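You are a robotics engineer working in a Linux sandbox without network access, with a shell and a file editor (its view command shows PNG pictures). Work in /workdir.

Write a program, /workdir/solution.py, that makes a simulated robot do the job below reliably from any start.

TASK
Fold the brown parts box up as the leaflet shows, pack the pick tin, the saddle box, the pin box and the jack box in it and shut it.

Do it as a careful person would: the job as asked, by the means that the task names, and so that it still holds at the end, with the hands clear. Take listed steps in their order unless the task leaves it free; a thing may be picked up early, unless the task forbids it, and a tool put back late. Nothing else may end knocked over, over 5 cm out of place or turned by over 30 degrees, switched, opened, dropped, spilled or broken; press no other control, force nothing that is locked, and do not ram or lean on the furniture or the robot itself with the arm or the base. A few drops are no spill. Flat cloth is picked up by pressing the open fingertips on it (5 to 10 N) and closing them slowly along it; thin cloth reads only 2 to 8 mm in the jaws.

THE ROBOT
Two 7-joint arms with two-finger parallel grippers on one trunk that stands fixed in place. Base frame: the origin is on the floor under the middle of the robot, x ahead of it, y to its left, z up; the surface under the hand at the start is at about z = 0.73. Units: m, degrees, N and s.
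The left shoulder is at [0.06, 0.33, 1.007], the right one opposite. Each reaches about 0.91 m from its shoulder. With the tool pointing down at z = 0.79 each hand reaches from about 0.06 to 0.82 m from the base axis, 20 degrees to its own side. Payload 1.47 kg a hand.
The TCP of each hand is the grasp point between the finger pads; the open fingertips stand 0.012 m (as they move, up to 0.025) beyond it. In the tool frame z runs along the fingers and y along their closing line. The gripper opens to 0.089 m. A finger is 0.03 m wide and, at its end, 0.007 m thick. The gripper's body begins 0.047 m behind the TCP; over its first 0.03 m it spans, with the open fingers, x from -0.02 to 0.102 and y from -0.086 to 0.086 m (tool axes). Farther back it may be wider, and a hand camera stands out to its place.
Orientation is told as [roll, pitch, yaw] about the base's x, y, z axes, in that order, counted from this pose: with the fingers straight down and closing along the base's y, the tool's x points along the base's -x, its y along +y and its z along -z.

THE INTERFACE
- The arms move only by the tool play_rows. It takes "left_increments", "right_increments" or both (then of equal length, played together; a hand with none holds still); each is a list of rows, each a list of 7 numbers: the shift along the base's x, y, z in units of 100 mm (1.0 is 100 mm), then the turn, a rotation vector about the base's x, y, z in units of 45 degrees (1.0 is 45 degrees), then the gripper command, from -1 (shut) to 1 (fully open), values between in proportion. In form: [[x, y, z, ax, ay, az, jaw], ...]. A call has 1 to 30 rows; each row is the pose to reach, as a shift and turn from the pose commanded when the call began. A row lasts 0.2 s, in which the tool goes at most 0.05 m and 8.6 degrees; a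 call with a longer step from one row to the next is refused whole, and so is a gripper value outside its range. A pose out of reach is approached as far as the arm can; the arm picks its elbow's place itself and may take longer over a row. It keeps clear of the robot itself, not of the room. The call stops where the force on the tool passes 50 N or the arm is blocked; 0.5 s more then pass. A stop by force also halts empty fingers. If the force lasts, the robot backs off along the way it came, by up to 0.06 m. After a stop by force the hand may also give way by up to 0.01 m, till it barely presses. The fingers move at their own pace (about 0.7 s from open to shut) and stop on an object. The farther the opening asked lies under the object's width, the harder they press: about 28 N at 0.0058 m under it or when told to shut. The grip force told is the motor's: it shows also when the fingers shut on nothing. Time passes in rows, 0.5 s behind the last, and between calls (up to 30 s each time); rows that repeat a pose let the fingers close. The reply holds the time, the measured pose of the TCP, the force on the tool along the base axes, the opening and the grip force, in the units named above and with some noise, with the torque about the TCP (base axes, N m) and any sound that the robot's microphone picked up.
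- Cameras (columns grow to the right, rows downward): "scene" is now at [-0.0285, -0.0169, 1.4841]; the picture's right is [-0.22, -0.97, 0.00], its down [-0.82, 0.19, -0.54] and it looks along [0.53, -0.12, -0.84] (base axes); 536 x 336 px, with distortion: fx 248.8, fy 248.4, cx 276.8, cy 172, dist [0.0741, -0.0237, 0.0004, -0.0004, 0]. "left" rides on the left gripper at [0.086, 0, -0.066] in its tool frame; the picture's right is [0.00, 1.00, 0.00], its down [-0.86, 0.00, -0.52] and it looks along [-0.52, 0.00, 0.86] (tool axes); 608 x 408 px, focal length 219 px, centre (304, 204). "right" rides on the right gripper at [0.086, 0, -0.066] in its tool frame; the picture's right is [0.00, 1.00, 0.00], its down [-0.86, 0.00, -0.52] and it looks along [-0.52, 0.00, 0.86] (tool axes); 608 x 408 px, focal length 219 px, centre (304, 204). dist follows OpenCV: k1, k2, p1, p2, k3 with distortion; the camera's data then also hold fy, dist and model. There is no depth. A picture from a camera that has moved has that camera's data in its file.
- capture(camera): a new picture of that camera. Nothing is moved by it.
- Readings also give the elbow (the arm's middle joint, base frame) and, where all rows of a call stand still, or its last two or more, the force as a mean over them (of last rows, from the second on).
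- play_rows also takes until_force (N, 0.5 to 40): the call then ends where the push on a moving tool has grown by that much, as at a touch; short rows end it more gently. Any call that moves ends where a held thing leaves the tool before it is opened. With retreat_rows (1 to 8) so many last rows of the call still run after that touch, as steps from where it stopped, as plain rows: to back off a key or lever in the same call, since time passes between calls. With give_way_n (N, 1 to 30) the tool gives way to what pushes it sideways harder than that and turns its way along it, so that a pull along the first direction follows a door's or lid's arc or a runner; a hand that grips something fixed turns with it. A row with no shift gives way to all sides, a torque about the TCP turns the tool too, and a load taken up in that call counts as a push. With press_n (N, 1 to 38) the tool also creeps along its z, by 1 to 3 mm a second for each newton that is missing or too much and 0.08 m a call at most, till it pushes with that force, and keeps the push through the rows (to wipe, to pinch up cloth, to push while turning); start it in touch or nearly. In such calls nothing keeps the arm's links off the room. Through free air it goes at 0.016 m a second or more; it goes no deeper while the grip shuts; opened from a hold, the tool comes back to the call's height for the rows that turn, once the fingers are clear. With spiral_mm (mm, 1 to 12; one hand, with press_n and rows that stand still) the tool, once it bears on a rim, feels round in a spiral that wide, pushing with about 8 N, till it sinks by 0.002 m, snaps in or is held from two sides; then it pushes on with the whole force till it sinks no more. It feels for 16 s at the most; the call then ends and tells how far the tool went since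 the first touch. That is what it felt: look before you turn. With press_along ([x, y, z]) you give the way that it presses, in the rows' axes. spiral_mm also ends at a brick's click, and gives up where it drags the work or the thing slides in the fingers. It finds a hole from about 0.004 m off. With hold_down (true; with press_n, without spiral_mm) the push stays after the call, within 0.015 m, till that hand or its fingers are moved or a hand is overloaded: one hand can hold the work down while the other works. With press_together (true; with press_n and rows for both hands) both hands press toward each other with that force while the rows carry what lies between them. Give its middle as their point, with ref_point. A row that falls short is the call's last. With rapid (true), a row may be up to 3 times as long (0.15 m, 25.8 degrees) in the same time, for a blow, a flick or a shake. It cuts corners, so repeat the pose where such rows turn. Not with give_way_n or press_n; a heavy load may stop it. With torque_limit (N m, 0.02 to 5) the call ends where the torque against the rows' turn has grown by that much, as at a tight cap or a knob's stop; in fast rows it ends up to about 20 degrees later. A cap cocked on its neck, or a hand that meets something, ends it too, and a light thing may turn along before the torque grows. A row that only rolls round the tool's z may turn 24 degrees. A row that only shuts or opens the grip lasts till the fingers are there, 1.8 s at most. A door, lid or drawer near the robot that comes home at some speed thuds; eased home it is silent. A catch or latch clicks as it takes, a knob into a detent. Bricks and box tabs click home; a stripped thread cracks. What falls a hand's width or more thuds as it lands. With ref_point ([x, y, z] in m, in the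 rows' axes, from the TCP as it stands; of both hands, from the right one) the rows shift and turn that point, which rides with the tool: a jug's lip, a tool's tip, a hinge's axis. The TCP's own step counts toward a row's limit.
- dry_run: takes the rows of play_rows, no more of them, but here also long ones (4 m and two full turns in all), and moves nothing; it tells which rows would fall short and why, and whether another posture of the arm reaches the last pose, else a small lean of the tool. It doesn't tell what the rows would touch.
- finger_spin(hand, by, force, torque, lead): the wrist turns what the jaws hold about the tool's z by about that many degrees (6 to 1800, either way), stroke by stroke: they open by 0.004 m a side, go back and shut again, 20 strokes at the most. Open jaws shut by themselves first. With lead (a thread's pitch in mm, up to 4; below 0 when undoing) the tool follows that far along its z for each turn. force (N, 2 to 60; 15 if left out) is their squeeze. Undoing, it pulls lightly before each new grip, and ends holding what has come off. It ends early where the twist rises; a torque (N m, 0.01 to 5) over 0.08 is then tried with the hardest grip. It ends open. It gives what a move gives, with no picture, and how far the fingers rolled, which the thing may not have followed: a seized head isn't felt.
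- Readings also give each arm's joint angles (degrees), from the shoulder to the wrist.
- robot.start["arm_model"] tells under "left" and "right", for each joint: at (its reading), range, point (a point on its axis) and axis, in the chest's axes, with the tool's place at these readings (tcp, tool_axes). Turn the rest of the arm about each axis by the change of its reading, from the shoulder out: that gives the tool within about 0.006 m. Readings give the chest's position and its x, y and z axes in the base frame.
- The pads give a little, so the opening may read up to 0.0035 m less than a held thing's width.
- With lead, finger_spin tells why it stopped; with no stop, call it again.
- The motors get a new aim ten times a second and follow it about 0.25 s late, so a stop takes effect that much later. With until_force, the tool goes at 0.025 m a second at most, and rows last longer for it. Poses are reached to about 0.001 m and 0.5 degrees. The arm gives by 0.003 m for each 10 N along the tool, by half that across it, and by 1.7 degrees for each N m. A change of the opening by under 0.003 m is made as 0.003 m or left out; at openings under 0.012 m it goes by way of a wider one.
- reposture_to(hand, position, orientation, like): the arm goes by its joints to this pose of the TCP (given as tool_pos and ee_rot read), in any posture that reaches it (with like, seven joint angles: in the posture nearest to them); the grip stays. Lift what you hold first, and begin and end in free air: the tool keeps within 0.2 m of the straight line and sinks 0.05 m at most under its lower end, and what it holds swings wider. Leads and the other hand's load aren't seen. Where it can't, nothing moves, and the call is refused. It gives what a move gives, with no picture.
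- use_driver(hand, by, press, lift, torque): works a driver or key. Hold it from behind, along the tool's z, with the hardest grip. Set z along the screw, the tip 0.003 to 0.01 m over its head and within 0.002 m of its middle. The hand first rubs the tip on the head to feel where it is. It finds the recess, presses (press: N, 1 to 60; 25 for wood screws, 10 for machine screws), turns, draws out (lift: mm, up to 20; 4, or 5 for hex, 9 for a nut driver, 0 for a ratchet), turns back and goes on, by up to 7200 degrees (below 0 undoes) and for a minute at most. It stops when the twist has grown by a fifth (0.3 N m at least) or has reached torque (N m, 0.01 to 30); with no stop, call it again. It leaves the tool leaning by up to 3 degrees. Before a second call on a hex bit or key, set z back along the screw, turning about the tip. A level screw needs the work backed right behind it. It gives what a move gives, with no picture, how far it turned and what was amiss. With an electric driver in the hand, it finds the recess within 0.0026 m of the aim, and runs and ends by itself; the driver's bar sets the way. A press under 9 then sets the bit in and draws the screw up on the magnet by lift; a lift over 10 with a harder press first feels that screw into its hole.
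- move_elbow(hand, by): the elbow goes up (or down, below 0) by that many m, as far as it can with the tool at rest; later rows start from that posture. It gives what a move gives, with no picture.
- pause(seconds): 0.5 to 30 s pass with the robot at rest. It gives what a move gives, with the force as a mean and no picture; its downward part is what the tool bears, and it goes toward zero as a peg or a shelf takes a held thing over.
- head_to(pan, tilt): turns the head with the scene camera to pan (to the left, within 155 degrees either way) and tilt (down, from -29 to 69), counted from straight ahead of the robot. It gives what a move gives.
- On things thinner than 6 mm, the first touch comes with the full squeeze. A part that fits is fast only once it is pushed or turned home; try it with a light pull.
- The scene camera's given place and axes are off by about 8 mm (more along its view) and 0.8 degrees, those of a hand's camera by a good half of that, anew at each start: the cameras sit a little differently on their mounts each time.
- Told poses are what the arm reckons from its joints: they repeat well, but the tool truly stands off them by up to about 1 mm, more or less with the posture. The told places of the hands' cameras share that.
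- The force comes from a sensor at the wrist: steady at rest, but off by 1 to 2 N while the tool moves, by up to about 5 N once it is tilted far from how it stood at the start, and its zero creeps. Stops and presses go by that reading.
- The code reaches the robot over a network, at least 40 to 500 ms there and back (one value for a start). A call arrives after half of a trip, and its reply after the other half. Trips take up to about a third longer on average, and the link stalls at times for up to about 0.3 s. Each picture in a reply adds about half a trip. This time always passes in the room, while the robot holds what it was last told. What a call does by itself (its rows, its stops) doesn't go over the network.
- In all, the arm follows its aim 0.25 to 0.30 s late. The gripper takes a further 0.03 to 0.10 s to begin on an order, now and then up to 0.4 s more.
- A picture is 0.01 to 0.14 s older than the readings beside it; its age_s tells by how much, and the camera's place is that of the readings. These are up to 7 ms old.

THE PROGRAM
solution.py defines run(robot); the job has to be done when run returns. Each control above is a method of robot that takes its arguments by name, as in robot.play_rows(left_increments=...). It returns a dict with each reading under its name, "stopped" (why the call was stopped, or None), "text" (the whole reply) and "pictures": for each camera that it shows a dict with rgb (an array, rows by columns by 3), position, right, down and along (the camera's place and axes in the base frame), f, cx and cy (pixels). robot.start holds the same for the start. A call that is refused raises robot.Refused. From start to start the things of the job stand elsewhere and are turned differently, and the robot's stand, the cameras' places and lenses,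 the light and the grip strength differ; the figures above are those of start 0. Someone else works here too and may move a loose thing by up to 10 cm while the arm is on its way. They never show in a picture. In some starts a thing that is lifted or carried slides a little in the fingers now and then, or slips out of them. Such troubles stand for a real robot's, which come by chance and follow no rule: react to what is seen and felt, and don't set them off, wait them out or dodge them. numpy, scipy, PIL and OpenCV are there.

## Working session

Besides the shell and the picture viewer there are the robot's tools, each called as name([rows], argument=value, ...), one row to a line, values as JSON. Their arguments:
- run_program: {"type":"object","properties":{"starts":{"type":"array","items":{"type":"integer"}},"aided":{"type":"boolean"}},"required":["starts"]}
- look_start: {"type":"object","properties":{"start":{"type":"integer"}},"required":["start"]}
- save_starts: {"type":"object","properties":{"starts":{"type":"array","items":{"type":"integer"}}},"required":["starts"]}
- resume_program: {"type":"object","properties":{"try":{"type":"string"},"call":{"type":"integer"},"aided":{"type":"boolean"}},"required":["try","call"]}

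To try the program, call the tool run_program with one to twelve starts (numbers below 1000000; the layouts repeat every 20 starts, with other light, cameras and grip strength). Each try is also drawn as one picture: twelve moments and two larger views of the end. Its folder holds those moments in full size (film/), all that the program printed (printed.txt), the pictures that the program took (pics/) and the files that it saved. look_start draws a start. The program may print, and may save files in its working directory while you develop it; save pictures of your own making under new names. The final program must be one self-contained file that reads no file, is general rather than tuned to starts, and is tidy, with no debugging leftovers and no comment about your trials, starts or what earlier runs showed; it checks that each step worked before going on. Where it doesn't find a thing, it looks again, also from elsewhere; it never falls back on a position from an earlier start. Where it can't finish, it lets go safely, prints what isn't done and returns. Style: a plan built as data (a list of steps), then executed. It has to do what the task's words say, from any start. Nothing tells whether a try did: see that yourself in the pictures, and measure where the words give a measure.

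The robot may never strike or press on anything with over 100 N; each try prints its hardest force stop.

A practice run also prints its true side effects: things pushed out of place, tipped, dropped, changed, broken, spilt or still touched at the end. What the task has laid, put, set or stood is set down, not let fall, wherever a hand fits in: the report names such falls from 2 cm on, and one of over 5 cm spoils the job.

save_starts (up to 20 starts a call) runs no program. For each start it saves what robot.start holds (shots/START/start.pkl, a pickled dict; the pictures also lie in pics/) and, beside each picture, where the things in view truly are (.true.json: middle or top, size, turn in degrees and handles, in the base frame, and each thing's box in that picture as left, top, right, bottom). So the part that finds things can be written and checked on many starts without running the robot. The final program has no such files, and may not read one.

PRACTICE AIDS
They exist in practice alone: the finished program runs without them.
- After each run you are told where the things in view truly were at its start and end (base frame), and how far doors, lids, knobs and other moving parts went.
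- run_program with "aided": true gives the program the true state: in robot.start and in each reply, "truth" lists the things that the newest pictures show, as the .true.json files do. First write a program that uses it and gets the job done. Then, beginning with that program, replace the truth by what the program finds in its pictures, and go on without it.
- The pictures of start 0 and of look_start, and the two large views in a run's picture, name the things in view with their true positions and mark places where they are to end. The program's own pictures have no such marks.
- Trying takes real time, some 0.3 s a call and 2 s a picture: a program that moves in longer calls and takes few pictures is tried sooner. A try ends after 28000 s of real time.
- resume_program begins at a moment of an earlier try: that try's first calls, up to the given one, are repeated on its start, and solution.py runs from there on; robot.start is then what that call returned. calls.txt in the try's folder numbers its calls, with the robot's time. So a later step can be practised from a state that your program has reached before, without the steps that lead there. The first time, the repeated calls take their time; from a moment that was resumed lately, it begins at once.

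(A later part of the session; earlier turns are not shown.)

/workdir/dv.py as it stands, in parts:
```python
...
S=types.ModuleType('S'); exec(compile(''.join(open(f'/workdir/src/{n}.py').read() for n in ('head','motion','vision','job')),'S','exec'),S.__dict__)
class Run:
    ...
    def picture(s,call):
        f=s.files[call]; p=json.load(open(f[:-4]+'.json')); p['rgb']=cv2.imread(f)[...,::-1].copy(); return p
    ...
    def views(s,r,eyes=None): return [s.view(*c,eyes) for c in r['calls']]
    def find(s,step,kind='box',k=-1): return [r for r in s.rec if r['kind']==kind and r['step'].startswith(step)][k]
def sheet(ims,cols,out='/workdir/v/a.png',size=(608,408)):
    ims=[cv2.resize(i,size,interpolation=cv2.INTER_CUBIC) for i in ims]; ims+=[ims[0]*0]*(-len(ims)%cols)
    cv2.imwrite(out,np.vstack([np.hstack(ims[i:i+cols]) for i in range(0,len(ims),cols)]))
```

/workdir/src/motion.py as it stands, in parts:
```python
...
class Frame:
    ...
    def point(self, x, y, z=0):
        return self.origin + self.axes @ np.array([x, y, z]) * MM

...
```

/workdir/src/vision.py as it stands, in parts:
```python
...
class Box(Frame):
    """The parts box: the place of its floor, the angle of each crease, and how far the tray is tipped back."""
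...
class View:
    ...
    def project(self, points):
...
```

```bash
cd /workdir && sed -n 1,330p src/job.py
```

```text
# ---------------------------------------------------------------- the job

SIDES = {-1: "left side", 1: "right side"}
WINGS = {-1: "left lid wing", 1: "right lid wing"}
EARS = {(-1, 1): "left back ear", (1, 1): "right back ear", (-1, -1): "left front ear", (1, -1): "right front ear"}
ROLL = ("front wall", "wall top", "inner wall")
ASIDE = -0.32


def finger_reach(direction, lean):
    """How far (mm) the shut, chamfered fingers stand out from their end's middle toward a bearing in the (y, z) plane."""
    corners = [side * across * unit(-lean) + back * unit(90 - lean) for across, back in ((4, 0), (13, 9), (13, 30)) for side in (-1, 1)]
    return max(corner @ unit(direction) for corner in corners)


def on_inner_wall(angles, along):
    """(d, z) at the front wall's crease of a point so far (mm) along the inner wall, for the three creases' angles."""
    return sum(length * unit(angle) for length, angle in zip((49, 6.9, along), np.cumsum(angles))) + (0, 1.5)


class Job:
    def __init__(self, robot):
        self.robot, self.arms, self.eyes = robot, Arms(robot), Eyes(robot)
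        self.box, self.mat, self.views, self.parts = None, None, {}, {}
        self.carried, self.holder, self.wing_bends, self.attempt, self.acted = None, None, {}, 0, False

    # ------------------------------------------------------------ looking

    def lookout(self, hand):
        """A pose high beside the box, from which the hand's camera sees all of it and the arm hides nothing."""
        points = np.array([(0.4, 0.08, 0)])
        if self.box:
            points = np.array([self.box.point(0, y) for y in ((0, 160) if self.box["back wall"] > 20 else (40,))])
        x = np.clip(points[:, 0].mean() + 0.07, 0.42, min(0.58, self.mat.far - 0.14) if self.mat else 0.5)
        y = SIGN[hand] * np.clip((SIGN[hand] * points[:, 1]).max() + 0.24, 0.12, 0.42)
        return Pose([x, y, TABLE + 0.22], tool(180, 20, 90 * SIGN[hand]), 0)

    def withdraw(self, *hands):
        """Lifts the hands clear and takes them to their lookouts."""
        arms = self.arms
        low = [h for h in hands if arms.aim[h].tip[2] < TABLE + 0.06]
        if low:
            arms.move({h: arms.aim[h].shifted(0.05 * UP) for h in low}, speed=0.12)
            arms.settle(*low)
        arms.go({h: self.lookout(h) for h in hands}, 190)
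        self.holder = None

    def look(self, bent=()):
        self.withdraw(*HANDS)
        for hand in HANDS:
            self.arms.straighten(hand, self.lookout(hand))
        self.views = {camera: self.eyes.view(camera) for camera in ("scene", *HANDS)}
        self.parts = {}
        self.box = self.eyes.find_box(list(self.views.values()), self.box, bent)

    def part(self, name):
        if name not in self.parts:
            self.parts[name] = self.eyes.find_part(list(self.views.values()), name, self.box)
        return self.parts[name]

    def survey(self):
        """Finds the flat blank, sets the cameras right by it, and maps the mat."""
        arms = self.arms
        arms.note(self.robot.head_to(pan=2, tilt=55))
        self.box = self.mat = None
        for hand in HANDS:
            arms.straighten(hand, self.lookout(hand))
        self.look()
        views, target = list(self.views.values()), self.box.point(0, 50)
        for hand in HANDS:
            shoulder = arms.chain[hand].shoulder
            for turn in (50, 285):
                yaw = bearing(target - shoulder) + SIGN[hand] * turn
                reach = target[:2] - 0.035 * unit(yaw) - shoulder[:2]
                place = shoulder[:2] + reach * min(1, 0.56 / np.linalg.norm(reach))
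                arms.go({hand: Pose([min(place[0], 0.52), place[1], TABLE + 0.2], tool(yaw), 0)}, 200)
                views.append(self.eyes.view(hand))
            if hand == RIGHT:
                views.append(self.eyes.view("scene"))
            self.withdraw(hand)
        self.box = self.eyes.calibrate(views, self.box)
        self.parts = {}
        parts = [self.part(name) for name in PARTS]
        self.mat = Mat([v for v in views if v.camera == "scene"], self.box, [p for p in parts if p])

    def approach(self, poses, height=100):
        """Takes the hands close to the box and makes sure that it has not been moved since the last look."""
        self.arms.go(poses, height)
        camera = next((h for h in HANDS if h not in poses and h != self.holder), "scene")
        if self.eyes.moved(self.views[camera], self.eyes.view(camera), self.box):
            raise Trouble("the box has been moved")

    def station(self, name):
        """Where the box is worked on, so that both hands reach and the lid stays clear of the leaflet."""
        near, far = self.mat.near, self.mat.far
        if name == "sides" and wrap(self.box.yaw) < 0:
            return Frame(min(max(0.42, near + 0.12), far - 0.32), 0.02, -90)
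        if name == "sides":
            return Frame(min(max(0.45, near + 0.19), far - 0.21), 0.02, 90)
        if name == "wings":
            return Frame(max(min(0.575, far - 0.1), near + 0.27), -0.01, 78)
        return Frame(max(0.45, near + 0.135), {"walls": 0.02, "flap": -0.06, "packing": -0.03}[name], 0)

    def stands_at(self, name):
        goal = self.station(name)
        return self.box.distance(goal) < 35 and abs(wrap(self.box.yaw - goal.yaw)) < 12

    # ------------------------------------------------------------ the parts

    def choose_grip(self, name, part, upright):
        """The tool's turn and lean on the part that is within reach and keeps clearest of other things."""
        others = [p for p in map(self.part, PARTS) if p and p is not self.part(name)]
        choices = []
        for turn in (90, -90) if upright else (0, 90, 180, -90):
            for lean in (0,) if upright else (0, 12, -12, 22, 32):
                pose = self.grip_pose(part, turn, lean, 14)
                across, camera = pose.axes[:, 1], pose.axes[:, 0]
                fingers = [pose.tip + side * across * (pose.gap / 2 + out * MM) + along * camera * MM
                           for side in (-1, 1) for out in (0, 12) for along in (-15, 0, 15)]
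                squeeze = min((np.max(np.abs(p.local(f)[:2]) - np.array(p.size[:2]) / 2) for p in others for f in fingers), default=50)
                body = pose.backed(65).tip
                room = min(self.mat.room(p) for p in (body + 0.1 * camera, body + 0.08 * across, body - 0.08 * across))
                cost = abs(lean) + 8 * max(0, 6 - squeeze) + 2000 * max(0, 0.025 - room)
                choices.append((cost + abs(self.arms.turn_of(RIGHT, pose.axes) + (250 if upright else 130)) / 40, turn, lean))
        for _, turn, lean in sorted(choices):
            pose = self.grip_pose(part, turn, lean, 14)
            if self.arms.chain[RIGHT].reaches(pose) and self.arms.chain[RIGHT].reaches(pose.backed(60)):
                return turn, lean
        raise Trouble(f"the {name} is out of reach")

    @staticmethod
    def grip_pose(part, turn, lean, slack):
        width = part.size[0 if turn % 180 else 1]
        return part.pose(0, 0, 4.5 + 15 * abs(unit(lean)[1]), tool(turn, lean, turn), width + slack)

    def pick_up(self, name, upright):
        """Grips the part after a last look from close above it; returns the part as found and the grip."""
        arms, part = self.arms, self.part(name)
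        if part is None:
            raise Trouble(f"the {name} is not in sight")
        for _ in range(4):
            grip = self.choose_grip(name, part, upright)
            arms.go({RIGHT: self.grip_pose(part, *grip, 20).backed(60)}, 90)
            expected, part = part, self.eyes.find_part([self.eyes.view(RIGHT)], name, self.box)
            if part is None:
                raise Trouble(f"the {name} is no longer where it was")
            part = Part(*part.origin[:2], expected.yaw + wrap(part.yaw - expected.yaw, 180), part.size)
            if part.distance(expected) < 12 and abs(part.yaw - expected.yaw) < 12:
                break
        else:
            raise Trouble(f"the {name} does not lie still")
        arms.move({RIGHT: [self.grip_pose(part, *grip, 14).backed(26), self.grip_pose(part, *grip, 14)]}, speed=0.08)
        arms.move({RIGHT: self.grip_pose(part, *grip, -8)}, rest=1)
        self.carried = name, part.size[0 if grip[0] % 180 else 1]
        self.check_grip()
        return part, grip

    def check_grip(self):
        name, width = self.carried
        if not -5 < self.arms.opening(RIGHT) - width < 3:
            raise Trouble(f"the {name} is not in the fingers")

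    def put_down(self, pose, slack):
        """Lowers the carried part to the pose, which is on its support, and opens the fingers."""
        arms = self.arms
        self.check_grip()
        arms.move({RIGHT: pose.shifted(0.021 * UP)}, speed=0.1, carrying=True)
        arms.lower(RIGHT, pose.tip[2] - 0.0005)
        self.check_grip()
        if arms.aim[RIGHT].tip[2] > pose.tip[2] + 0.013:
            raise Trouble(f"the {self.carried[0]} has met something on its way down")
        pose, self.carried = arms.aim[RIGHT].opened(self.carried[1] + slack), None
        arms.move({RIGHT: pose}, rest=1)
        arms.move({RIGHT: pose.backed(60)}, speed=0.12)

    def free_spot(self, name):
        """The place on the right of the mat, out of the folding's way, that is nearest to hand."""
        others = [p for p in map(self.part, PARTS) if p and p is not self.part(name)]
        first = max(0.35, self.mat.near + 0.07)
        spots = [Frame(x, y, 0) for x in np.arange(first, first + 0.3, 0.01) for y in np.arange(ASIDE - 0.025, -0.6, -0.01)]
        spots = [s for s in spots if self.mat.room(s.origin) > 0.09 and all(s.distance(p) > 88 for p in others)]
        if not spots:
            raise Trouble(f"there is no free place for the {name}")
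        return min(spots, key=lambda s: s.origin[0] - 1.05 * s.origin[1])

    def set_aside(self, name):
        spot = self.free_spot(name)
        part, grip = self.pick_up(name, upright=False)
        pose = self.grip_pose(Part(*spot.origin[:2], -90 - grip[0], part.size), *grip, -8)
        above = pose.shifted(0.024 * UP)
        self.arms.go({RIGHT: above}, (above.tip[2] - TABLE) / MM, carrying=True)
        self.put_down(pose, 14)

    def is_aside(self, name):
        part = self.part(name)
        return part is not None and part.origin[1] < ASIDE and part.origin[0] < 0.62 and self.mat.room(part.origin) > 0.085

    def pack(self, name):
        """Carries the part low to the front wall, over it, and down to its place."""
        part, _ = self.pick_up(name, upright=True)
        (x, y), gap, arms, box = SLOTS[name], part.size[0] - 8, self.arms, self.box
        arms.go({RIGHT: box.pose(x, -120, 29, tool(90), gap)}, 29, carrying=True)
        self.check_grip()
        if self.eyes.moved(self.views[LEFT], self.eyes.view(LEFT), box):
            raise Trouble("the box has been moved")
        arms.move({RIGHT: [box.pose(x, -112, 61, tool(90), gap), box.pose(x, y, 61, tool(90), gap)]}, speed=0.15, carrying=True)
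        self.put_down(box.pose(x, y, 7.5, tool(90), gap), 6)

    def is_packed(self, name):
        part = self.part(name)
        return part is not None and bool(np.all(np.abs(self.box.local(part.origin)[:2] - (0, 2)) < (60, 46)))

    # ------------------------------------------------------------ ways to handle card

    def hold(self, hand, x, y, toward, lean=18, height=100, raised=0):
        """Presses the card on the table with shut fingers, and keeps that push while the other hand works.

        A lid that is raised by some angle is pushed down first; the tray then tips up behind it.
        """
        arms, box = self.arms, self.box
        touch = box.pose(x, y, 3 + 15 * unit(lean)[1], tool(toward + 180, lean, toward))
        angles = np.linspace(raised + 14, 8, 5) if raised > 10 else [0]
        way = [Pose(touch.swung(box.point(0, 69.1), box.axes[:, 0], a).tip + 0.012 * UP, touch.axes, 0) for a in angles]
        self.approach({hand: way[0]}, height)
        if raised > 10:
            arms.move({hand: way}, speed=0.06)
        free = arms.force(hand)
        arms.move({hand: [touch, touch.shifted(-0.014 * UP)]}, speed=0.03, rest=2)
        arms.move({hand: arms.aim[hand].shifted((arms.force(hand) - free) * (1, 1, 0) / 1600)}, rest=1)
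        arms.play({hand: [arms.aim[hand]] * 3}, press_n=26, press_along=[0, 0, -1], hold_down=True)
        self.holder = hand

    def hold_lid(self, hand, x, y, toward):
        box = self.box
        self.hold(hand, x, y, toward, lean=25, height=190, raised=box["back wall"] + box["lid"] - box["tray"])

    def pry(self, hinge, width, path, retreat, push):
        """Sets a fingertip on the table against a panel's edge and lifts the edge by friction along a path.

        Tells whether the edge stayed on the finger to the end.
        """
        arms, hand = self.arms, hinge.hand
        arms.go({hand: hinge.pose(width + 7, 20, 9, 50)}, 80)
        arms.move({hand: [hinge.pose(width + 7, z, 9, 50) for z in (8, -2)]}, speed=0.04)
        floor = hinge.outer_finger(arms.measured(hand))[1]
        arms.move({hand: hinge.pose(width + 5, floor - 1.5, 9, 50)})
        arms.move({hand: [hinge.pose(width + 5 + d, floor + z, lean, 50) for d, z, lean in path]},
                  speed=0.02, wait=9, press_n=push, press_along=(-hinge.out).tolist())
        loaded = arms.force(hand)
        arms.move({hand: retreat}, speed=0.045)
        arms.settle(hand)
        return (loaded - arms.force(hand)) @ hinge.out > 2

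    def slip_under(self, hinge, width):
        """Slides the outer finger, as a ramp, under a panel's edge that stands ajar."""
        arms, hand = self.arms, hinge.hand
        arms.move({hand: hinge.pose(width + 8, 5, 38, 30)}, speed=0.06, rest=1)
        free = arms.force(hand)
        arms.move({hand: hinge.pose(width - 9, 5, 38, 30)}, speed=0.04, rest=1)
        if (arms.force(hand) - free) @ hinge.out > 7:
            raise Trouble("the fingertip has met the card's edge")

    def lift(self, hinge, width, angle, push=12):
        """Gets the outer finger under a panel that stands at this angle, and raises it to 60 degrees."""
        arms, hand = self.arms, hinge.hand
        if angle < 10:
            path = [(*(width * (unit(a) - (1, 0))), 9 + 0.55 * a) for a in (12, 24, 36, 48)]
            self.pry(hinge, width, path, [hinge.under(40, width + 2, 38, 50), hinge.under(30, width + 20, 38, 40)], push)
        else:
            arms.go({hand: hinge.under(40, width + 22, 38, 30)}, 80)
        way = [hinge.under(40, width - 16, 38), hinge.under(60, 0.55 * width, 28)]
        if angle < 28:
            self.slip_under(hinge, width)
            way = [hinge.pose(width - 12, 5, 38, 30), hinge.under(25, width - 13, 38, 28)] + way
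        arms.move({hand: way}, speed=0.04)

    def pinch(self, hand, pose, least=1.2, most=7):
        self.arms.move({hand: pose}, rest=1)
        if not least < self.arms.opening(hand) < most:
            raise Trouble("the card is not between the fingers")

    def grab(self, hand, pose, height, **thickness):
        self.approach({hand: pose.opened(36).backed(50)}, height)
        self.arms.move({hand: pose.opened(36)}, speed=0.08)
        self.pinch(hand, pose, **thickness)

    def release(self, hand):
        pose = self.arms.aim[hand].opened(40)
        self.arms.move({hand: [pose, pose.backed(55)]}, speed=0.08)

    def drag(self, hand, goal):
        """Slides and turns the gripped box to the goal, keeping it off the leaflet."""
        box, grip, way = self.box, self.arms.aim[hand], []
        for part in np.linspace(0, 1, 9)[1:]:
            turn, place = part * wrap(goal.yaw - box.yaw), box.origin + part * (goal.origin - box.origin)
            ahead = (box.outline() @ rot("z", box.yaw + turn)[0]).max() * MM
            place[0] = min(place[0], self.mat.far - 0.025 - ahead)
            way.append(grip.swung(box.origin, UP, turn).shifted(place - box.origin))
        self.arms.move({hand: way}, speed=0.1, turn=30, carrying=True)
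        self.box = Box(*place[:2], goal.yaw, box.angles)

    def bring(self, name):
        """Takes the box by its right side wall to a station."""
        box = self.box
        hand = RIGHT if wrap(box.yaw) < -20 else LEFT
        if box.tipped:
            pose = box.pose(86.5, 18.6, 32, tool(90)).swung(box.point(0, 69.1, 1.5), box.axes[:, 0], -box["tray"])
            pose = Pose(pose.tip, box.axes @ tool(90, 18, 90), 0)
        else:
            pose = Hinge(box, (86.5, 0), 0, hand).astride(90, 0)
        self.grab(hand, pose, 180 if box["back wall"] > 20 else 100)
        self.drag(hand, self.station(name))
        self.release(hand)

    # ------------------------------------------------------------ the leaflet's steps

    def side_hinge(self, hand, flipped=False):
        """The side wall that faces this hand's way: its sign along the box's x, and its hinge."""
        side = 1 if SIGN[hand] * self.box.axes[1, 0] > 0 else -1
        return side, Hinge(self.box, (86.5 * side, 0), 90 - 90 * side, hand, flipped)

    def choose_side(self, hands):
        """The hand, and which way round, that has the easiest reach to its side wall; another one after failures."""
        choices = []
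        for hand in hands:
            chain, hinge = self.arms.chain[hand], self.side_hinge(hand)[1]
            q = chain.posture(hinge.pose(56, 0, 9, 50))
            for flipped in (False, True):
                hinge = self.side_hinge(hand, flipped)[1]
```

```bash
cd /workdir && sed -n 331,650p src/job.py
```

```text
                way = [hinge.pose(58, 5, lean, 50) for lean in (9, 16, 24, 31, 38)] + [hinge.astride(a, 0) for a in (60, 70, 80, 90)]
                twisted = q is None or flipped != (abs(q[6]) > 90)
                ease = min(chain.ease(way[k]) for k in (0, 4, -1))
                choices.append((not self.arms.could_go(hand, way), twisted, -ease, hand, flipped))
        choices = [c for c in sorted(choices) if c[0] == min(choices)[0]]
        return choices[self.attempt // 3 % len(choices)][3:]

    def raise_side(self):
        """Raises a side wall and, by it, brings the blank to where both hands can work on it."""
        arms, box = self.arms, self.box
        up = [h for h in HANDS if box[SIDES[self.side_hinge(h)[0]]] > 30]
        hand, flipped = self.choose_side([OTHER[up[0]]] if up and self.stands_at("sides") else up[:1] or HANDS)
        side, hinge = self.side_hinge(hand, flipped)
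        away = 90 + 90 * side
        self.hold(OTHER[hand], 0, 0, away + np.clip(wrap(-90 * SIGN[hand] - box.yaw - away), -25, 25))
        self.lift(hinge, 49.5, box[SIDES[side]], push=14)
        arms.move({hand: hinge.under(70, 22, 20)}, speed=0.04)
        self.pinch(hand, hinge.astride(70, 0))
        self.withdraw(OTHER[hand])
        arms.move({hand: hinge.astride(90, 0)}, carrying=True)
        if not self.stands_at("sides"):
            self.drag(hand, self.station("sides"))
            hinge = self.side_hinge(hand, flipped)[1]
        arms.move({hand: hinge.astride(52, 0)}, turn=30)
        self.release(hand)

    def sides_up(self, count):
        return self.stands_at("sides") and sum(self.box[name] > 30 for name in SIDES.values()) >= count

    def crease_sides(self):
        """Both hands bend the side walls far inward, against each other, so that they spring back to upright."""
        arms, hinges = self.arms, {h: self.side_hinge(h)[1] for h in HANDS}

        def along(points):
            return {h: [hinge.centred(d, z, 15) for d, z in points] for h, hinge in hinges.items()}

        path = [(35, 18), (14, 21), (0, 23), (-12, 26), (-22, 28), (-29, 27), (-35.5, 20)]
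        self.approach({h: way[0] for h, way in along([(62, 18)]).items()}, 80)
        arms.move(along(path), speed=0.05)
        arms.pause(7)
        arms.move(along(path[-2::-1]), speed=0.03)

    def fold_ears(self, end):
        """Sweeps the two ears at the back (1) or the front (-1) inward, well past square."""
        arms, box, hand = self.arms, self.box, LEFT if end > 0 else RIGHT
        self.hold(OTHER[hand], 0, 4 - 4 * end, -90 * end, lean=22)
        for side in (-1, 1):
            def behind(angle, radius, offset):
                cos, sin = unit(angle)
                return box.pose(side * (87 + offset - 0.95 * radius * sin), end * (76.6 + radius * cos), 16, tool(90 * end + 180, 15, 90 * end))

            if box[EARS[side, end]] < 55:
                way = [behind(a, 44, 13) for a in (-20, 0, 30, 60, 85)] + [behind(a, 36, -13) for a in (100, 120, 146 + 8 * end)]
                arms.go({hand: behind(-48, 45, 13)}, 75)
                arms.move({hand: way}, speed=0.07)
                arms.pause(2)
                arms.move({hand: way[-2:-5:-1]}, speed=0.05)

    def ears_in(self, end):
        return all(self.box[EARS[side, end]] >= 55 for side in (-1, 1))

    def front_hinge(self):
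        return Hinge(self.box, (0, -69.1), -90, RIGHT)

    def curl(self):
        """The angle between the front wall and the inner wall."""
        return self.box["wall top"] + self.box["inner wall"]

    def crease_wall_top(self):
        """Overbends this crease first: the wall top must come down on the ears, and later drop the tabs into their slots.

        The outer finger slides along the table to the crease; as the fingers shut, the inner one keeps the front wall flat.
        """
        arms, hinge = self.arms, self.front_hinge()
        self.hold(LEFT, 0, 18, 90)
        if on_inner_wall([self.box[name] for name in ROLL], 47)[1] < 15:
            path = (-2, 12, 10), (-6, 26, 14), (-14, 39, 19), (-25, 50, 25), (-31, 54, 28)
            for _ in range(3):
                if self.pry(hinge, 103, path, [hinge.pose(92, 46, 34, 50), hinge.pose(114, 45, 34, 50)], 8):
                    break
        else:
            arms.go({RIGHT: hinge.pose(118, 30, 38, 30)}, 80)
        self.slip_under(hinge, 106)
        arms.move({RIGHT: [hinge.pose(d, 4.5, 38, gap) for d, gap in ((75, 40), (60, 40), (51, 34), (50, 20), (50, 8))]}, speed=0.03)
        self.pinch(RIGHT, hinge.centred(50.5, 4.5, 36), most=15)
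        arms.move({RIGHT: [hinge.centred(49.5, 3.5, 15), hinge.centred(48.5, 3.5, -10)]}, turn=20, carrying=True)
        arms.pause(4)
        arms.move({RIGHT: hinge.centred(50, 4.5, 30)}, turn=20, carrying=True)
        self.release(RIGHT)

    def raise_front_wall(self):
        """Draws the front wall up by the inner wall, far enough for a fingertip to get under it."""
        arms, hinge, (front, top, inner) = self.arms, self.front_hinge(), (self.box[name] for name in ROLL)

        def astride(*angles):
            return hinge.centred(*on_inner_wall(angles, 24), 90 - sum(angles))

        self.hold(LEFT, 0, 18, 90)
        self.grab(RIGHT, astride(front, top, inner), 100)
        way = [astride(a, min(top, 100 - a - inner / 2), inner / 2) for a in np.linspace(front, 62, 6)[1:]]
        arms.move({RIGHT: way}, speed=0.04, turn=25, rest=8, carrying=True)
        arms.move({RIGHT: way[-2:1:-1]}, speed=0.04, turn=25, carrying=True)
        self.release(RIGHT)

    def roll_inner_wall(self):
        """One finger stands the front wall up, the other curls the inner wall down and squeezes its tabs home."""
        arms, hinge = self.arms, self.front_hinge()
        self.hold(LEFT, 0, 18, 90)
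        arms.go({RIGHT: hinge.pose(70, 30, 50, 80)}, 130)
        arms.move({RIGHT: [hinge.pose(*p) for p in ((60, 8, 50, 80), (40, 9, 50, 80), (30, 26, 50, 80))]}, speed=0.05)
        way = [hinge.pose(*p) for p in ((16, 33, 50, 80), (2, 36, 50, 80), (2, 34, 48, 58))]
        way += [hinge.spanning(*p) for p in (((-43, 53), (2, 22)), ((-41, 32), (1, 17)), ((-30, 16), (1, 10)),
                                             ((-23, 7), (1.5, 7)), ((-12, 7), (1.5, 7)), ((-4, 7), (-3, 7)))]
        arms.clicks = 0
        arms.move({RIGHT: way}, speed=0.03, turn=20)
        for lean in (7, 9, 11, 12):
            for rock in (lean, -5):
                middle = (arms.measured(RIGHT).tip - hinge.origin) @ hinge.out / MM
                arms.move({RIGHT: hinge.centred(middle, 7, rock)}, turn=15, rest=2)
            if arms.opening(RIGHT) < 11.5:
                break
        arms.move({RIGHT: hinge.centred(middle, 7, 0)}, turn=15, rest=2)
        self.release(RIGHT)

    def press_tabs_home(self):
        arms, hinge = self.arms, self.front_hinge()
        self.approach({RIGHT: hinge.centred(-7.5, 66, 0)})
        arms.move({RIGHT: [hinge.centred(-7.5, z, 0) for z in (58, 45)]}, speed=0.03, rest=3)

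    def fold_back_wall(self):
        """Rolls the tray over onto its back wall, so that the table creases it, and leaves the lid lying flat."""
        arms, box = self.arms, self.box
        grip, pivot, axis = box.pose(0, -65.6, 7, tool(180)), box.point(0, 69.1, 1.5), -box.axes[:, 0]

        def rolled(tray, hand, back, rise):
            pads = grip.backed(15).swung(pivot, axis, tray).tip + box.axes @ (0, -back, rise) * MM
            return Pose(pads, grip.swung(pivot, axis, hand).axes, 0).backed(-15)

        self.grab(LEFT, grip, 100, least=8, most=14)
        way = [rolled(*p) for p in ((15, 17, 8, 5), (30, 35, 20, 10), (45, 52, 34, 13), (62, 70, 50, 10), (76, 83, 64, 4),
                                    (86, 90, 70, -2), (96, 90, 70, -2))]
        for p in way: arms.move({LEFT: p}, speed=0.08, turn=20, carrying=True)
        arms.pause(5)
        arms.move({LEFT: [rolled(*p) for p in ((85, 83, 70, 0), (68, 68, 70, 0), (50, 50, 70, 0))]}, speed=0.08, turn=20, carrying=True)
        self.box = Box(*box.point(0, -70)[:2], box.yaw, box.angles)
        self.drag(LEFT, self.station("flap"))
        self.release(LEFT)

    def square_up(self, hinge, angle):
        """Bends a wing or the flap to square and lets it spring back."""
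        self.lift(hinge, 41, angle)
        way = [hinge.under(*p) for p in ((40, 22.5, 38), (60, 22.5, 28), (80, 22.5, 10), (92, 22.5, 0))]
        self.arms.move({hinge.hand: way[2:]}, speed=0.04)
        self.arms.move({hinge.hand: way[-2::-1] + [hinge.under(40, 57, 38)]}, speed=0.06)

    def fold_flap(self):
        """The flap gets only a light crease: its spring against the front wall is what keeps the lid shut."""
        self.hold_lid(RIGHT, -55, 195, 180)
        self.square_up(Hinge(self.box, (40, 246), 90, LEFT), self.box["lid flap"])

    def fold_wing(self, side):
        """Overbends a wing so that it springs back to square; farther each time that it has stayed short."""
        arms, hand, angle = self.arms, LEFT if side > 0 else RIGHT, self.box[WINGS[side]]
        hinge = Hinge(self.box, (82 * side, 196), 90 - 90 * side, hand)
        self.hold_lid(OTHER[hand], -40 * side, 185, 90 + 90 * side)
        if angle < 40:
            self.square_up(hinge, angle)
            arms.move({hand: [hinge.centred(57, 22, 20), hinge.centred(47, 14, 20)]}, speed=0.06)
        else:
            arms.go({hand: hinge.centred(50, 16, 20)}, 80)
        bend = self.wing_bends[side] = min(172, self.wing_bends[side] + 1.5 * (90 - angle)) if angle > 60 and side in self.wing_bends else 157
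        way = [hinge.centred(26, 13, 18), hinge.centred(12, 15, 15)]
        for radius, (cos, sin) in zip((17, 22, 25.4, 25.4), map(unit, np.linspace(110, bend, 4))):
            way.append(hinge.centred(radius * cos + 4 * sin + 4, radius * sin - 1.5 * cos + 2.5, 15))
        arms.move({hand: way}, speed=0.05)
        arms.pause(4)
        arms.move({hand: way[-2::-1]}, speed=0.025)

    def set_tray_down(self):
        """Turns the box back by a wing and raises the lid until the tray stands on its floor."""
        self.grab(LEFT, self.box.pose(82, 190, 16, tool(90, 15, 90)), 120)
        self.drag(LEFT, self.station("packing"))
        box, grip = self.box, self.arms.aim[LEFT]
        way = [grip.swung(box.point(0, 69.1, 1.5), box.axes[:, 0], part * box["tray"]) for part in (0.25, 0.5, 0.75, 1)]
        self.arms.move({LEFT: way}, speed=0.08, turn=20, carrying=True)
        self.release(LEFT)

    def shut_lid(self):
        """The left hand swings the lid over and backs the box; the right one steadies it, then tucks the flap in."""
        arms, box = self.arms, self.box
        behind, crease = Hinge(box, (0, 0), 90, LEFT), np.array([69.1, 50.4])

        def pushing(angle, radius, clear=0):
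            point = (69.1, 1.5) + 48.9 * unit(min(angle, 90)) + radius * unit(angle)
            return behind.centred(*(point + (1.5 + finger_reach(angle + 90, 45) + clear) * unit(angle - 90)), 45)

        def clamping(angle, depth):
            backstop = np.array([70.5, 45])
            start = crease + (1.5 - depth) * unit(angle - 90) - backstop
            along = start @ unit(angle)
            return behind.spanning(backstop + start + (np.sqrt(along ** 2 - start @ start + 76 ** 2) - along) * unit(angle), backstop)

        def tucking(angle, flap, clear=0):
            y, z = crease + 128 * unit(angle) + 32 * unit(angle + flap) + (1.5 + finger_reach(angle + flap + 90, -45) + clear) * unit(angle + flap - 90)
            return box.pose(0, y, max(z, 59), tool(180, 45, -90))

        def in_front(y, z, lean=52):
            return box.pose(0, y, z, tool(180, lean, -90))

        start = min(box["back wall"] + box["lid"] - 2, 80)
        self.approach({RIGHT: in_front(-60, 68), LEFT: pushing(start, 135, 45)}, 190)
        arms.move({RIGHT: [in_front(-60, 58), in_front(-60, 51)]}, speed=0.03, rest=2)
        arms.move({LEFT: pushing(start, 100, 8)}, speed=0.1)
        arms.move({LEFT: [pushing(a, np.interp(a, (41, 90, 138), (100, 80, 68))) for a in np.linspace(start + 6, 138, 9)]}, speed=0.08)
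        arms.move({LEFT: clamping(138, 0)}, speed=0.04)
        arms.move({RIGHT: [in_front(-61, 62), in_front(-100, 75), in_front(-100, 150, 45), tucking(138, 40, 10)]}, speed=0.1)
        free = arms.force(LEFT)
        for stages in (((138, 50), (139, 65), (140, 80), (142, 95), (145, 112)), ((150, 114), (155, 115)), ((159, 115), (164, 113))):
            arms.move({LEFT: [clamping(a, 1) for a, _ in stages], RIGHT: [tucking(*s) for s in stages]}, speed=0.04)
            if (arms.force(LEFT) - free)[2] > 12:
                raise Trouble("the lid is caught on a wall")
        arms.move({RIGHT: in_front(-100, 70, 45)}, speed=0.04)
        for angle in (170, 175, 180):
            arms.move({LEFT: clamping(angle, 1.5)}, speed=0.02)
            if (arms.force(LEFT) - free)[2] > 12:
                raise Trouble("the lid is caught on a wall")
        arms.pause(6)
        pose = arms.aim[LEFT]
        arms.move({LEFT: [pose.shifted(box.axes @ by * MM) for by in ((0, 6, 5), (0, 12, 35))]}, speed=0.015)

    def is_shut(self):
        return self.box["back wall"] + self.box["lid"] > 172

    # ------------------------------------------------------------ running the plan

    def let_go(self):
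        """Sets down what is carried, frees both hands and draws them back."""
        arms = self.arms
        arms.settle(*HANDS)
        if self.carried and arms.opening(RIGHT) > self.carried[1] - 5:
            arms.lower(RIGHT, TABLE + 0.004)
        self.carried = None
        for hand in sorted(HANDS, key=lambda h: h == self.holder):
            pose = arms.aim[hand]
            if pose.tip[2] < TABLE + 0.19:
                if arms.opening(hand) > pose.gap / MM + 1.2:
                    pose = pose.opened(arms.opening(hand) + 16)
                arms.move({hand: [pose, pose.backed(50)]}, speed=0.06)
        arms.settle(*HANDS)

    def carry_out(self, step):
        """Repeats a step until its test holds on a fresh look; tells whether it came to that."""
        troubled = self.acted = False
        for attempt in range(step.tries + 1):
            try:
                if troubled:
                    self.let_go()
                if attempt and self.mat:
                    self.look(step.bends)
                troubled = False
                if step.done(self, *step.args):
                    return True
                if attempt < step.tries:
                    self.attempt = attempt
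                    step.act(self, *step.args)
                    self.acted = True
            except Trouble as trouble:
                print(f"{step.name}: {trouble}")
                troubled = True
        return False


Step = namedtuple("Step", "name act done args bends tries", defaults=((), (), 4))

PLAN = [
    Step("find the blank", Job.survey, lambda job: job.mat is not None),
    *(Step(f"set the {name} aside", Job.set_aside, Job.is_aside, (name,), tries=5) for name in PARTS),
    Step("raise the first side", Job.raise_side, lambda job: job.sides_up(1), bends=tuple(SIDES.values()), tries=6),
    Step("raise the second side", Job.raise_side, lambda job: job.sides_up(2), bends=tuple(SIDES.values()), tries=6),
    Step("crease the sides", Job.crease_sides, lambda job: min(job.box[name] for name in SIDES.values()) > 78,
         bends=(*SIDES.values(), *EARS.values())),
    Step("turn the front to the right hand", Job.bring, Job.stands_at, ("walls",)),
    Step("fold the back ears in", Job.fold_ears, Job.ears_in, (1,), (EARS[-1, 1], EARS[1, 1])),
    Step("fold the front ears in", Job.fold_ears, Job.ears_in, (-1,), (EARS[-1, -1], EARS[1, -1])),
    Step("crease the wall top", Job.crease_wall_top, lambda job: job.curl() > 45, bends=ROLL, tries=5),
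    Step("raise the front wall", Job.raise_front_wall, lambda job: job.box["front wall"] > 17, bends=ROLL),
    Step("roll the inner wall into its slots", Job.roll_inner_wall, lambda job: job.box["front wall"] > 78, bends=ROLL, tries=3),
    Step("press the tabs home", Job.press_tabs_home, lambda job: job.box["front wall"] > 78 and (job.arms.clicks > 1 or job.acted), bends=ROLL),
    Step("fold the back wall up", Job.fold_back_wall, lambda job: job.box["back wall"] > 25, bends=("back wall", "tray")),
    Step("bring the flap to the left hand", Job.bring, Job.stands_at, ("flap",), ("tray",)),
    Step("fold the lid's flap", Job.fold_flap, lambda job: job.box["lid flap"] > 30, bends=("lid flap", "tray")),
    Step("turn the wings to the hands", Job.bring, Job.stands_at, ("wings",), ("tray",)),
    *(Step(f"fold the {name}", Job.fold_wing, lambda job, side: job.box[WINGS[side]] > 85, (side,), (name, "tray")) for side, name in WINGS.items()),
    Step("set the tray down", Job.set_tray_down, lambda job: not job.box.tipped, bends=("tray",)),
    Step("bring the tray to the parts", Job.bring, Job.stands_at, ("packing",)),
    Step("make sure of the tabs", Job.press_tabs_home, lambda job: job.box["front wall"] > 78 and job.acted, bends=ROLL),
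    *(Step(f"pack the {name}", Job.pack, Job.is_packed, (name,), tries=5) for name in PARTS),
    Step("shut the lid", Job.shut_lid, Job.is_shut, bends=("back wall", "lid", "lid flap")),
]


def run(robot):
    job = Job(robot)
    for index, step in enumerate(PLAN):
        if not job.carry_out(step):
            try:
                job.let_go()
                job.withdraw(*HANDS)
            except Trouble as trouble:
                print(f"drawing back: {trouble}")
            print("Not done: " + "; ".join(s.name for s in PLAN[index:]))
            return
    print("The box is folded, packed and shut.")
```

```bash
cd /workdir && cat > t1.py <<'E'
from dv import *
def crop(v,b,size=(600,450)):
    pts=np.array([b.point(x,y,z) for x in (-140,140) for y in (-180,290) for z in (0,50)]); p=v.project(pts); lo=np.maximum(p.min(0),0).astype(int); hi=p.max(0).astype(int)
    return v.rgb[lo[1]:hi[1],lo[0]:hi[0],::-1].astype(np.uint8)
ims=[]
for n,st in (('078_start16','fold the front ears'),('077_start4','raise the front wall'),('078_start18','fold the right lid')):
    R=Run(n); r=R.find(st); b=S.Box(*r['true']); ims+=[crop(v,b) for v in R.views(r)]; print({k:round(v) for k,v in b.angles.items()})
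sheet(ims,3,size=(640,440))
R=Run('078_start16'); print(R.rec[0]); print(R.picture(R.rec[0]['calls'][0][0]).keys())
E
python3 t1.py | cut -c1-2500; ls runs | tail -30
```

```text
{'left side': 83, 'right side': 83, 'right front ear': 76, 'left back ear': 78, 'right back ear': 75, 'front wall': 0, 'wall top': 0, 'back wall': 0, 'lid': 0, 'right lid wing': 0, 'left front ear': 78, 'inner wall': 0, 'left lid wing': 0, 'tray': 0, 'lid flap': 0}
{'left side': 80, 'right side': 79, 'left front ear': 77, 'right front ear': 75, 'left back ear': 77, 'front wall': 28, 'wall top': 52, 'inner wall': 0, 'back wall': 0, 'left lid wing': 0, 'lid': 0, 'tray': 0, 'right back ear': 76, 'lid flap': 0, 'right lid wing': 0}
{'left side': 89, 'right side': 89, 'left front ear': 90, 'right front ear': 90, 'right back ear': 85, 'front wall': 90, 'wall top': 81, 'inner wall': 98, 'back wall': 39, 'left back ear': 84, 'lid': 8, 'left lid wing': 86, 'right lid wing': 85, 'lid flap': 40, 'tray': 0}
{'kind': 'box', 'step': 'find the blank', 'calls': [(5, 'scene'), (6, 'left'), (7, 'right')], 'truth': [{'brown parts box': {'name': 'brown parts box', 'centre': [0.48, 0.164, 0.732], 'size': [0.173, 0.138, 0.003], 'yaw': 112.0, 'tilt': 0, 'foot_top_z': [0.73, 0.733]}, 'pick tin': {'name': 'pick tin', 'centre': [0.42, -0.188, 0.738], 'size': [0.056, 0.038, 0.016], 'yaw': 47.0, 'tilt': 0, 'foot_top_z': [0.73, 0.746]}, 'inside': {'name': 'brown parts box inside', 'top': [0.478, 0.163, 0.733], 'size': [0.146, 0.101], 'yaw': 112.0}, 'saddle box': {'name': 'saddle box', 'centre': [0.596, -0.101, 0.738], 'size': [0.058, 0.034, 0.017], 'yaw': -77.0, 'tilt': 0, 'foot_top_z': [0.73, 0.747]}, 'pin box': {'name': 'pin box', 'centre': [0.539, -0.222, 0.738], 'size': [0.052, 0.036, 0.016], 'yaw': -3.0, 'tilt': 0, 'foot_top_z':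 [0.73, 0.746]}, 'jack box': {'name': 'jack box', 'centre': [0.471, -0.107, 0.739], 'size': [0.054, 0.04, 0.018], 'yaw': -159.0, 'tilt': 0, 'foot_top_z': [0.73, 0.748]}, 'right front ear': {'name': 'brown parts box right front ear', 'centre': [0.526, 0.302, 0.732], 'handles': [[0.549, 0.307, 0.732]], 'moves': 'turns', 'axis': [0.37, -0.93, 0.0], 'pivot': [0.499, 0.292, 0.732], 'now': -0.0, 'shut_open': [90.0, 0.0]}, 'right side': {'name': 'brown parts box right side', 'centre': [0.438, 0.267, 0.732], 'moves': 'turns', 'axis': [0.93, 0.37, 0.0], 'pivot': [0.447, 0.244, 0.732], 'now': -0.0, 'shut_open': [90.0, 0.0]}, 'right back ear': {'name': 'brown parts box right back ear', 'centre': [0.352, 0.232, 0.732], 'handles': [[0.334, 0.22, 0.732]], 'moves': 'turns', 'axis': [-0.37, 0.93, 0.0], 'pivot': [0.377, 0.243, 0.732], 'now': -0.0, 'shut_open': [90.0, 0.0]}, 'front wall': {'name': 'brown parts box front wall', 'centre': [0.567, 0.199, 0.732], 'moves': 'turns', 'axis': [0.37, -0.93, 0.0], 'pivot': [0.544, 0.19, 0.732], 'now': -0.0, 'shut_open': [90.0, 0.0]}, 'wall top': {'name': 'brown parts box wall top', 'centre': [0.592, 0.21, 0.732], 'moves': 'turns', 'axis': [0.37, -0.93, 0.0], 'pivot': [0.589, 0.208, 0.732], 'now': 0.0, 'shut_open': [90.0, 0.0]}, 'inner wall': {'name': 'brown parts box inner wall', 'centre': [0.618, 0.22, 0.732], 'handles': [[0.633, 0.226, 0.732]], 'moves': 'turns', 'axis': [0.37, -0.93, 0.0], 'pivot': [0.595, 0.211, 0.732], 'now': 0.0, 'shut_open': [90.0, 0.0]}, 'left back ear': {'name': 'brown parts box left back ear', 'centre': [0.435, 0.026, 0.732], 'handles': [[0.412, 0.027, 0.732]], 'moves': 'turns', 'axis': [-0.37, 0.93
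dict_keys(['position', 'right', 'down', 'along', 'f', 'cx', 'cy', 'fy', 'dist', 'model', 'age_s', 'rgb'])
060_start1
061_start1
062_start1
063_start1
064_start1
065_start1
066_start1
067_start1
068_start1
069_start1
070_start1
071_start1
072_start1
073_start1
074_start2
074_start4
074_start9
075_start2
075_start4
076_start4
077_start10
077_start2
077_start4
077_start6
078_start10
078_start15
078_start16
078_start18
078_start8
079_start15
```

View /workdir/v/a.png

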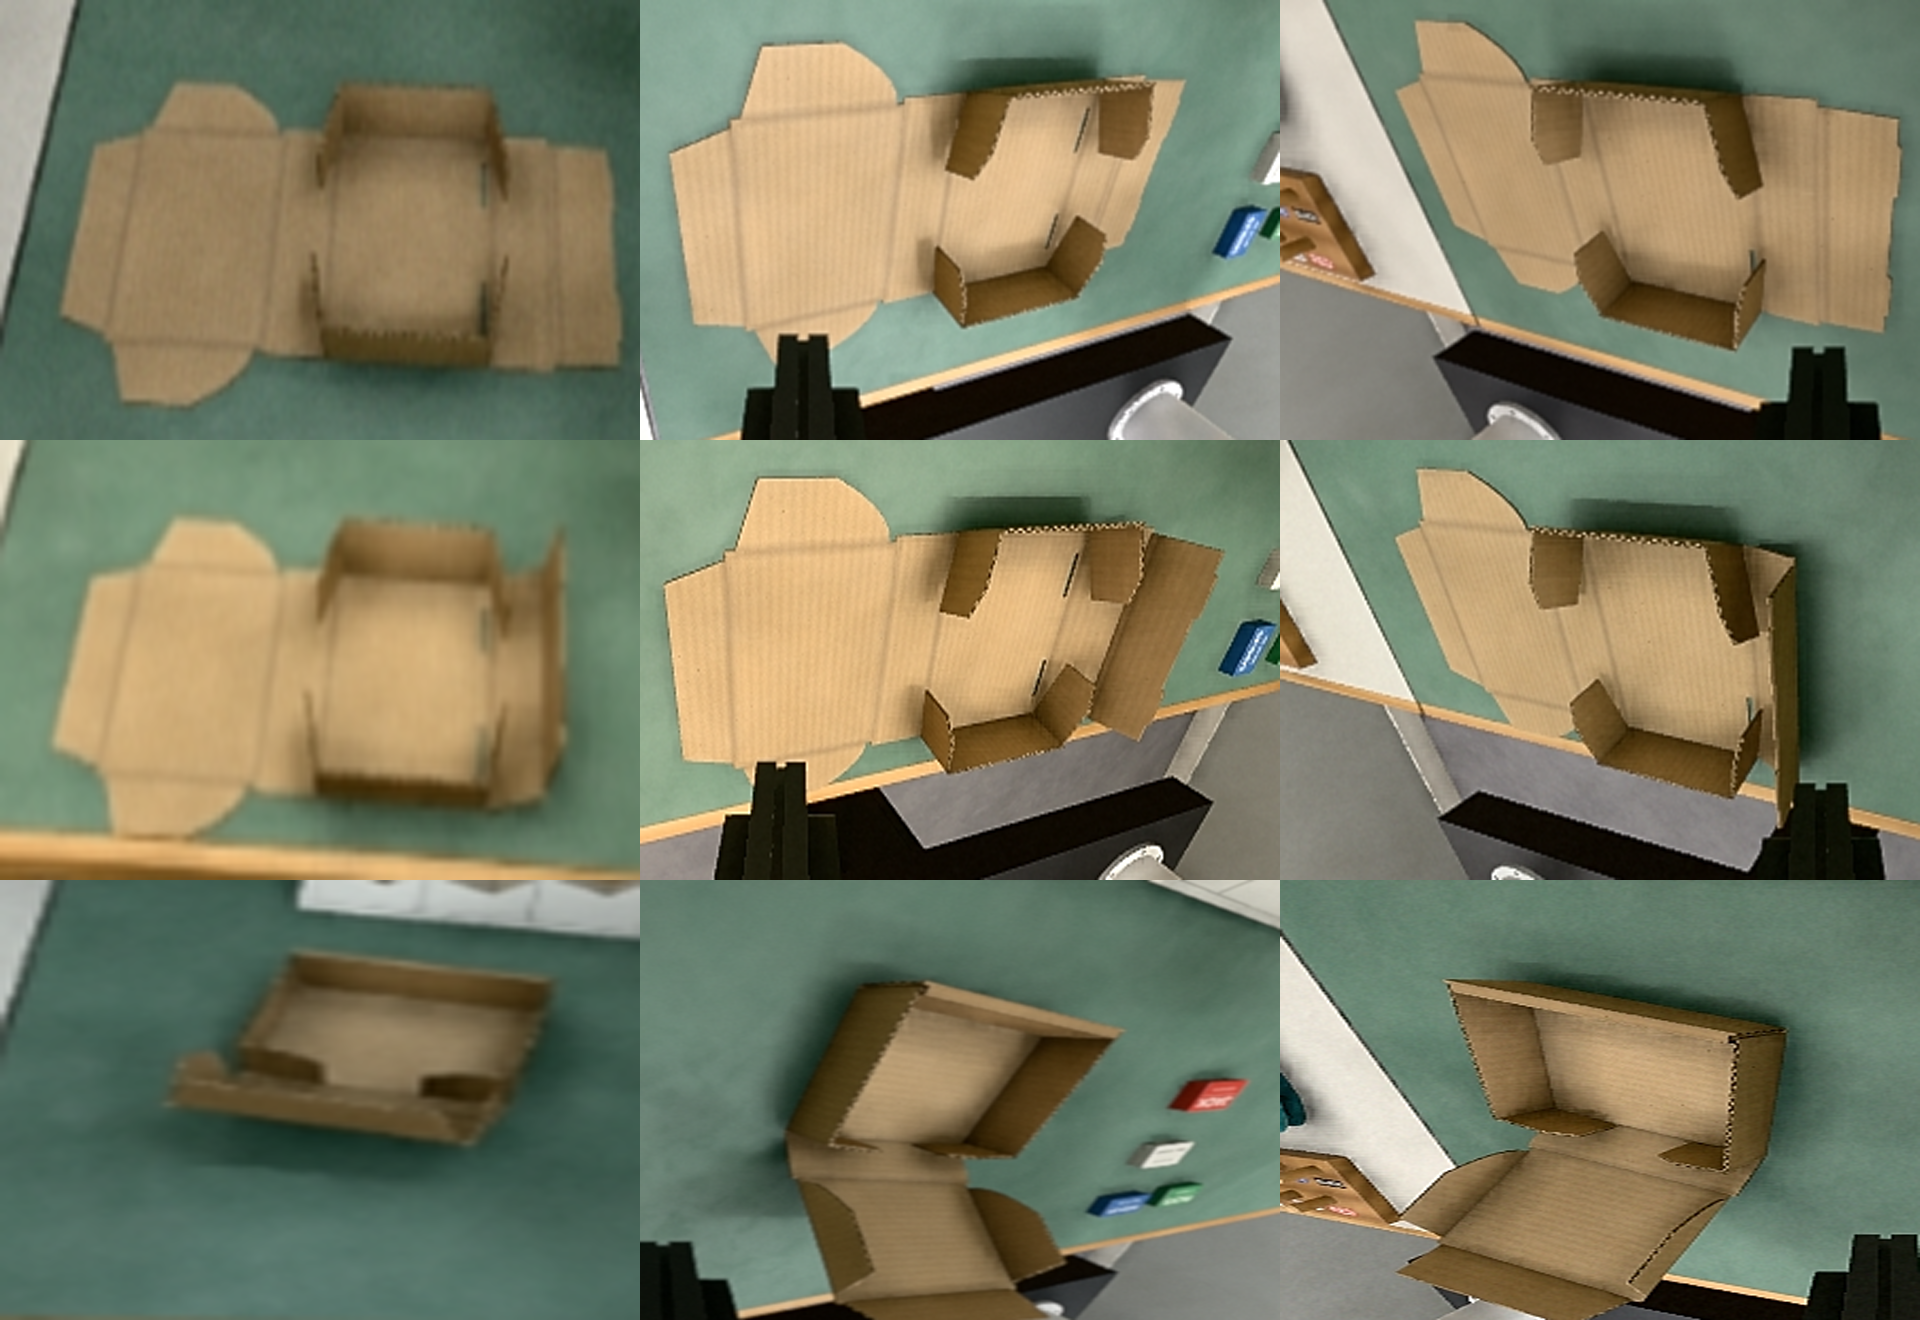

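```bash
cd /workdir && cp -r src src_079 && for d in runs/*/; do if [ -f $d/rec.pkl ]; then python3 - <<E
import pickle,collections
r=pickle.load(open("$d/rec.pkl","rb")); c=collections.Counter(x['kind'] for x in r)
if c['cal'] or c['box']>12: print("$d",dict(c),r[-1]['step'])
E
fi; done | tail -32; python3 - <<'E'
import cv2,numpy as np,glob
ims=[cv2.imread(glob.glob(f'/workdir/shots/{n}/pics/*scene.png')[0]) for n in (0,3,5,7,11,12,13,14,17)]
ims=[cv2.resize(i,(640,400)) for i in ims]
cv2.imwrite('/workdir/v/a.png',np.vstack([np.hstack(ims[i:i+3]) for i in (0,3,6)]))
E
```

```text
runs/057_start0/ {'box': 18, 'cal': 1, 'part': 30, 'moved': 11} fold the back ears in
runs/059_start1/ {'box': 17, 'cal': 1, 'part': 25, 'moved': 11} roll the inner wall into its slots
runs/060_start1/ {'box': 16, 'moved': 15} roll the inner wall into its slots
runs/072_start1/ {'box': 20, 'moved': 17, 'part': 31} shut the lid
runs/074_start2/ {'box': 19, 'cal': 1, 'part': 21, 'moved': 14} crease the wall top
runs/074_start4/ {'box': 19, 'cal': 1, 'part': 25, 'moved': 13} crease the wall top
runs/074_start9/ {'box': 31, 'cal': 1, 'part': 51, 'moved': 24} shut the lid
runs/075_start2/ {'box': 10, 'cal': 1, 'part': 21, 'moved': 5} raise the first side
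runs/075_start4/ {'box': 17, 'cal': 1, 'part': 25, 'moved': 11} crease the wall top
runs/077_start10/ {'box': 12, 'cal': 1, 'part': 25, 'moved': 6} raise the first side
runs/077_start2/ {'box': 29, 'cal': 1, 'part': 47, 'moved': 24} shut the lid
runs/077_start4/ {'box': 29, 'cal': 1, 'part': 51, 'moved': 23} shut the lid
runs/077_start6/ {'box': 29, 'cal': 1, 'part': 51, 'moved': 23} shut the lid
runs/078_start10/ {'box': 32, 'cal': 1, 'part': 47, 'moved': 27} shut the lid
runs/078_start15/ {'box': 17, 'cal': 1, 'part': 25, 'moved': 13} turn the wings to the hands
runs/078_start16/ {'box': 29, 'cal': 1, 'part': 51, 'moved': 23} shut the lid
runs/078_start18/ {'box': 28, 'cal': 1, 'part': 51, 'moved': 22} shut the lid
runs/078_start8/ {'box': 28, 'cal': 1, 'part': 48, 'moved': 23} shut the lid
runs/079_start15/ {'box': 20, 'moved': 18, 'part': 31} shut the lid
```

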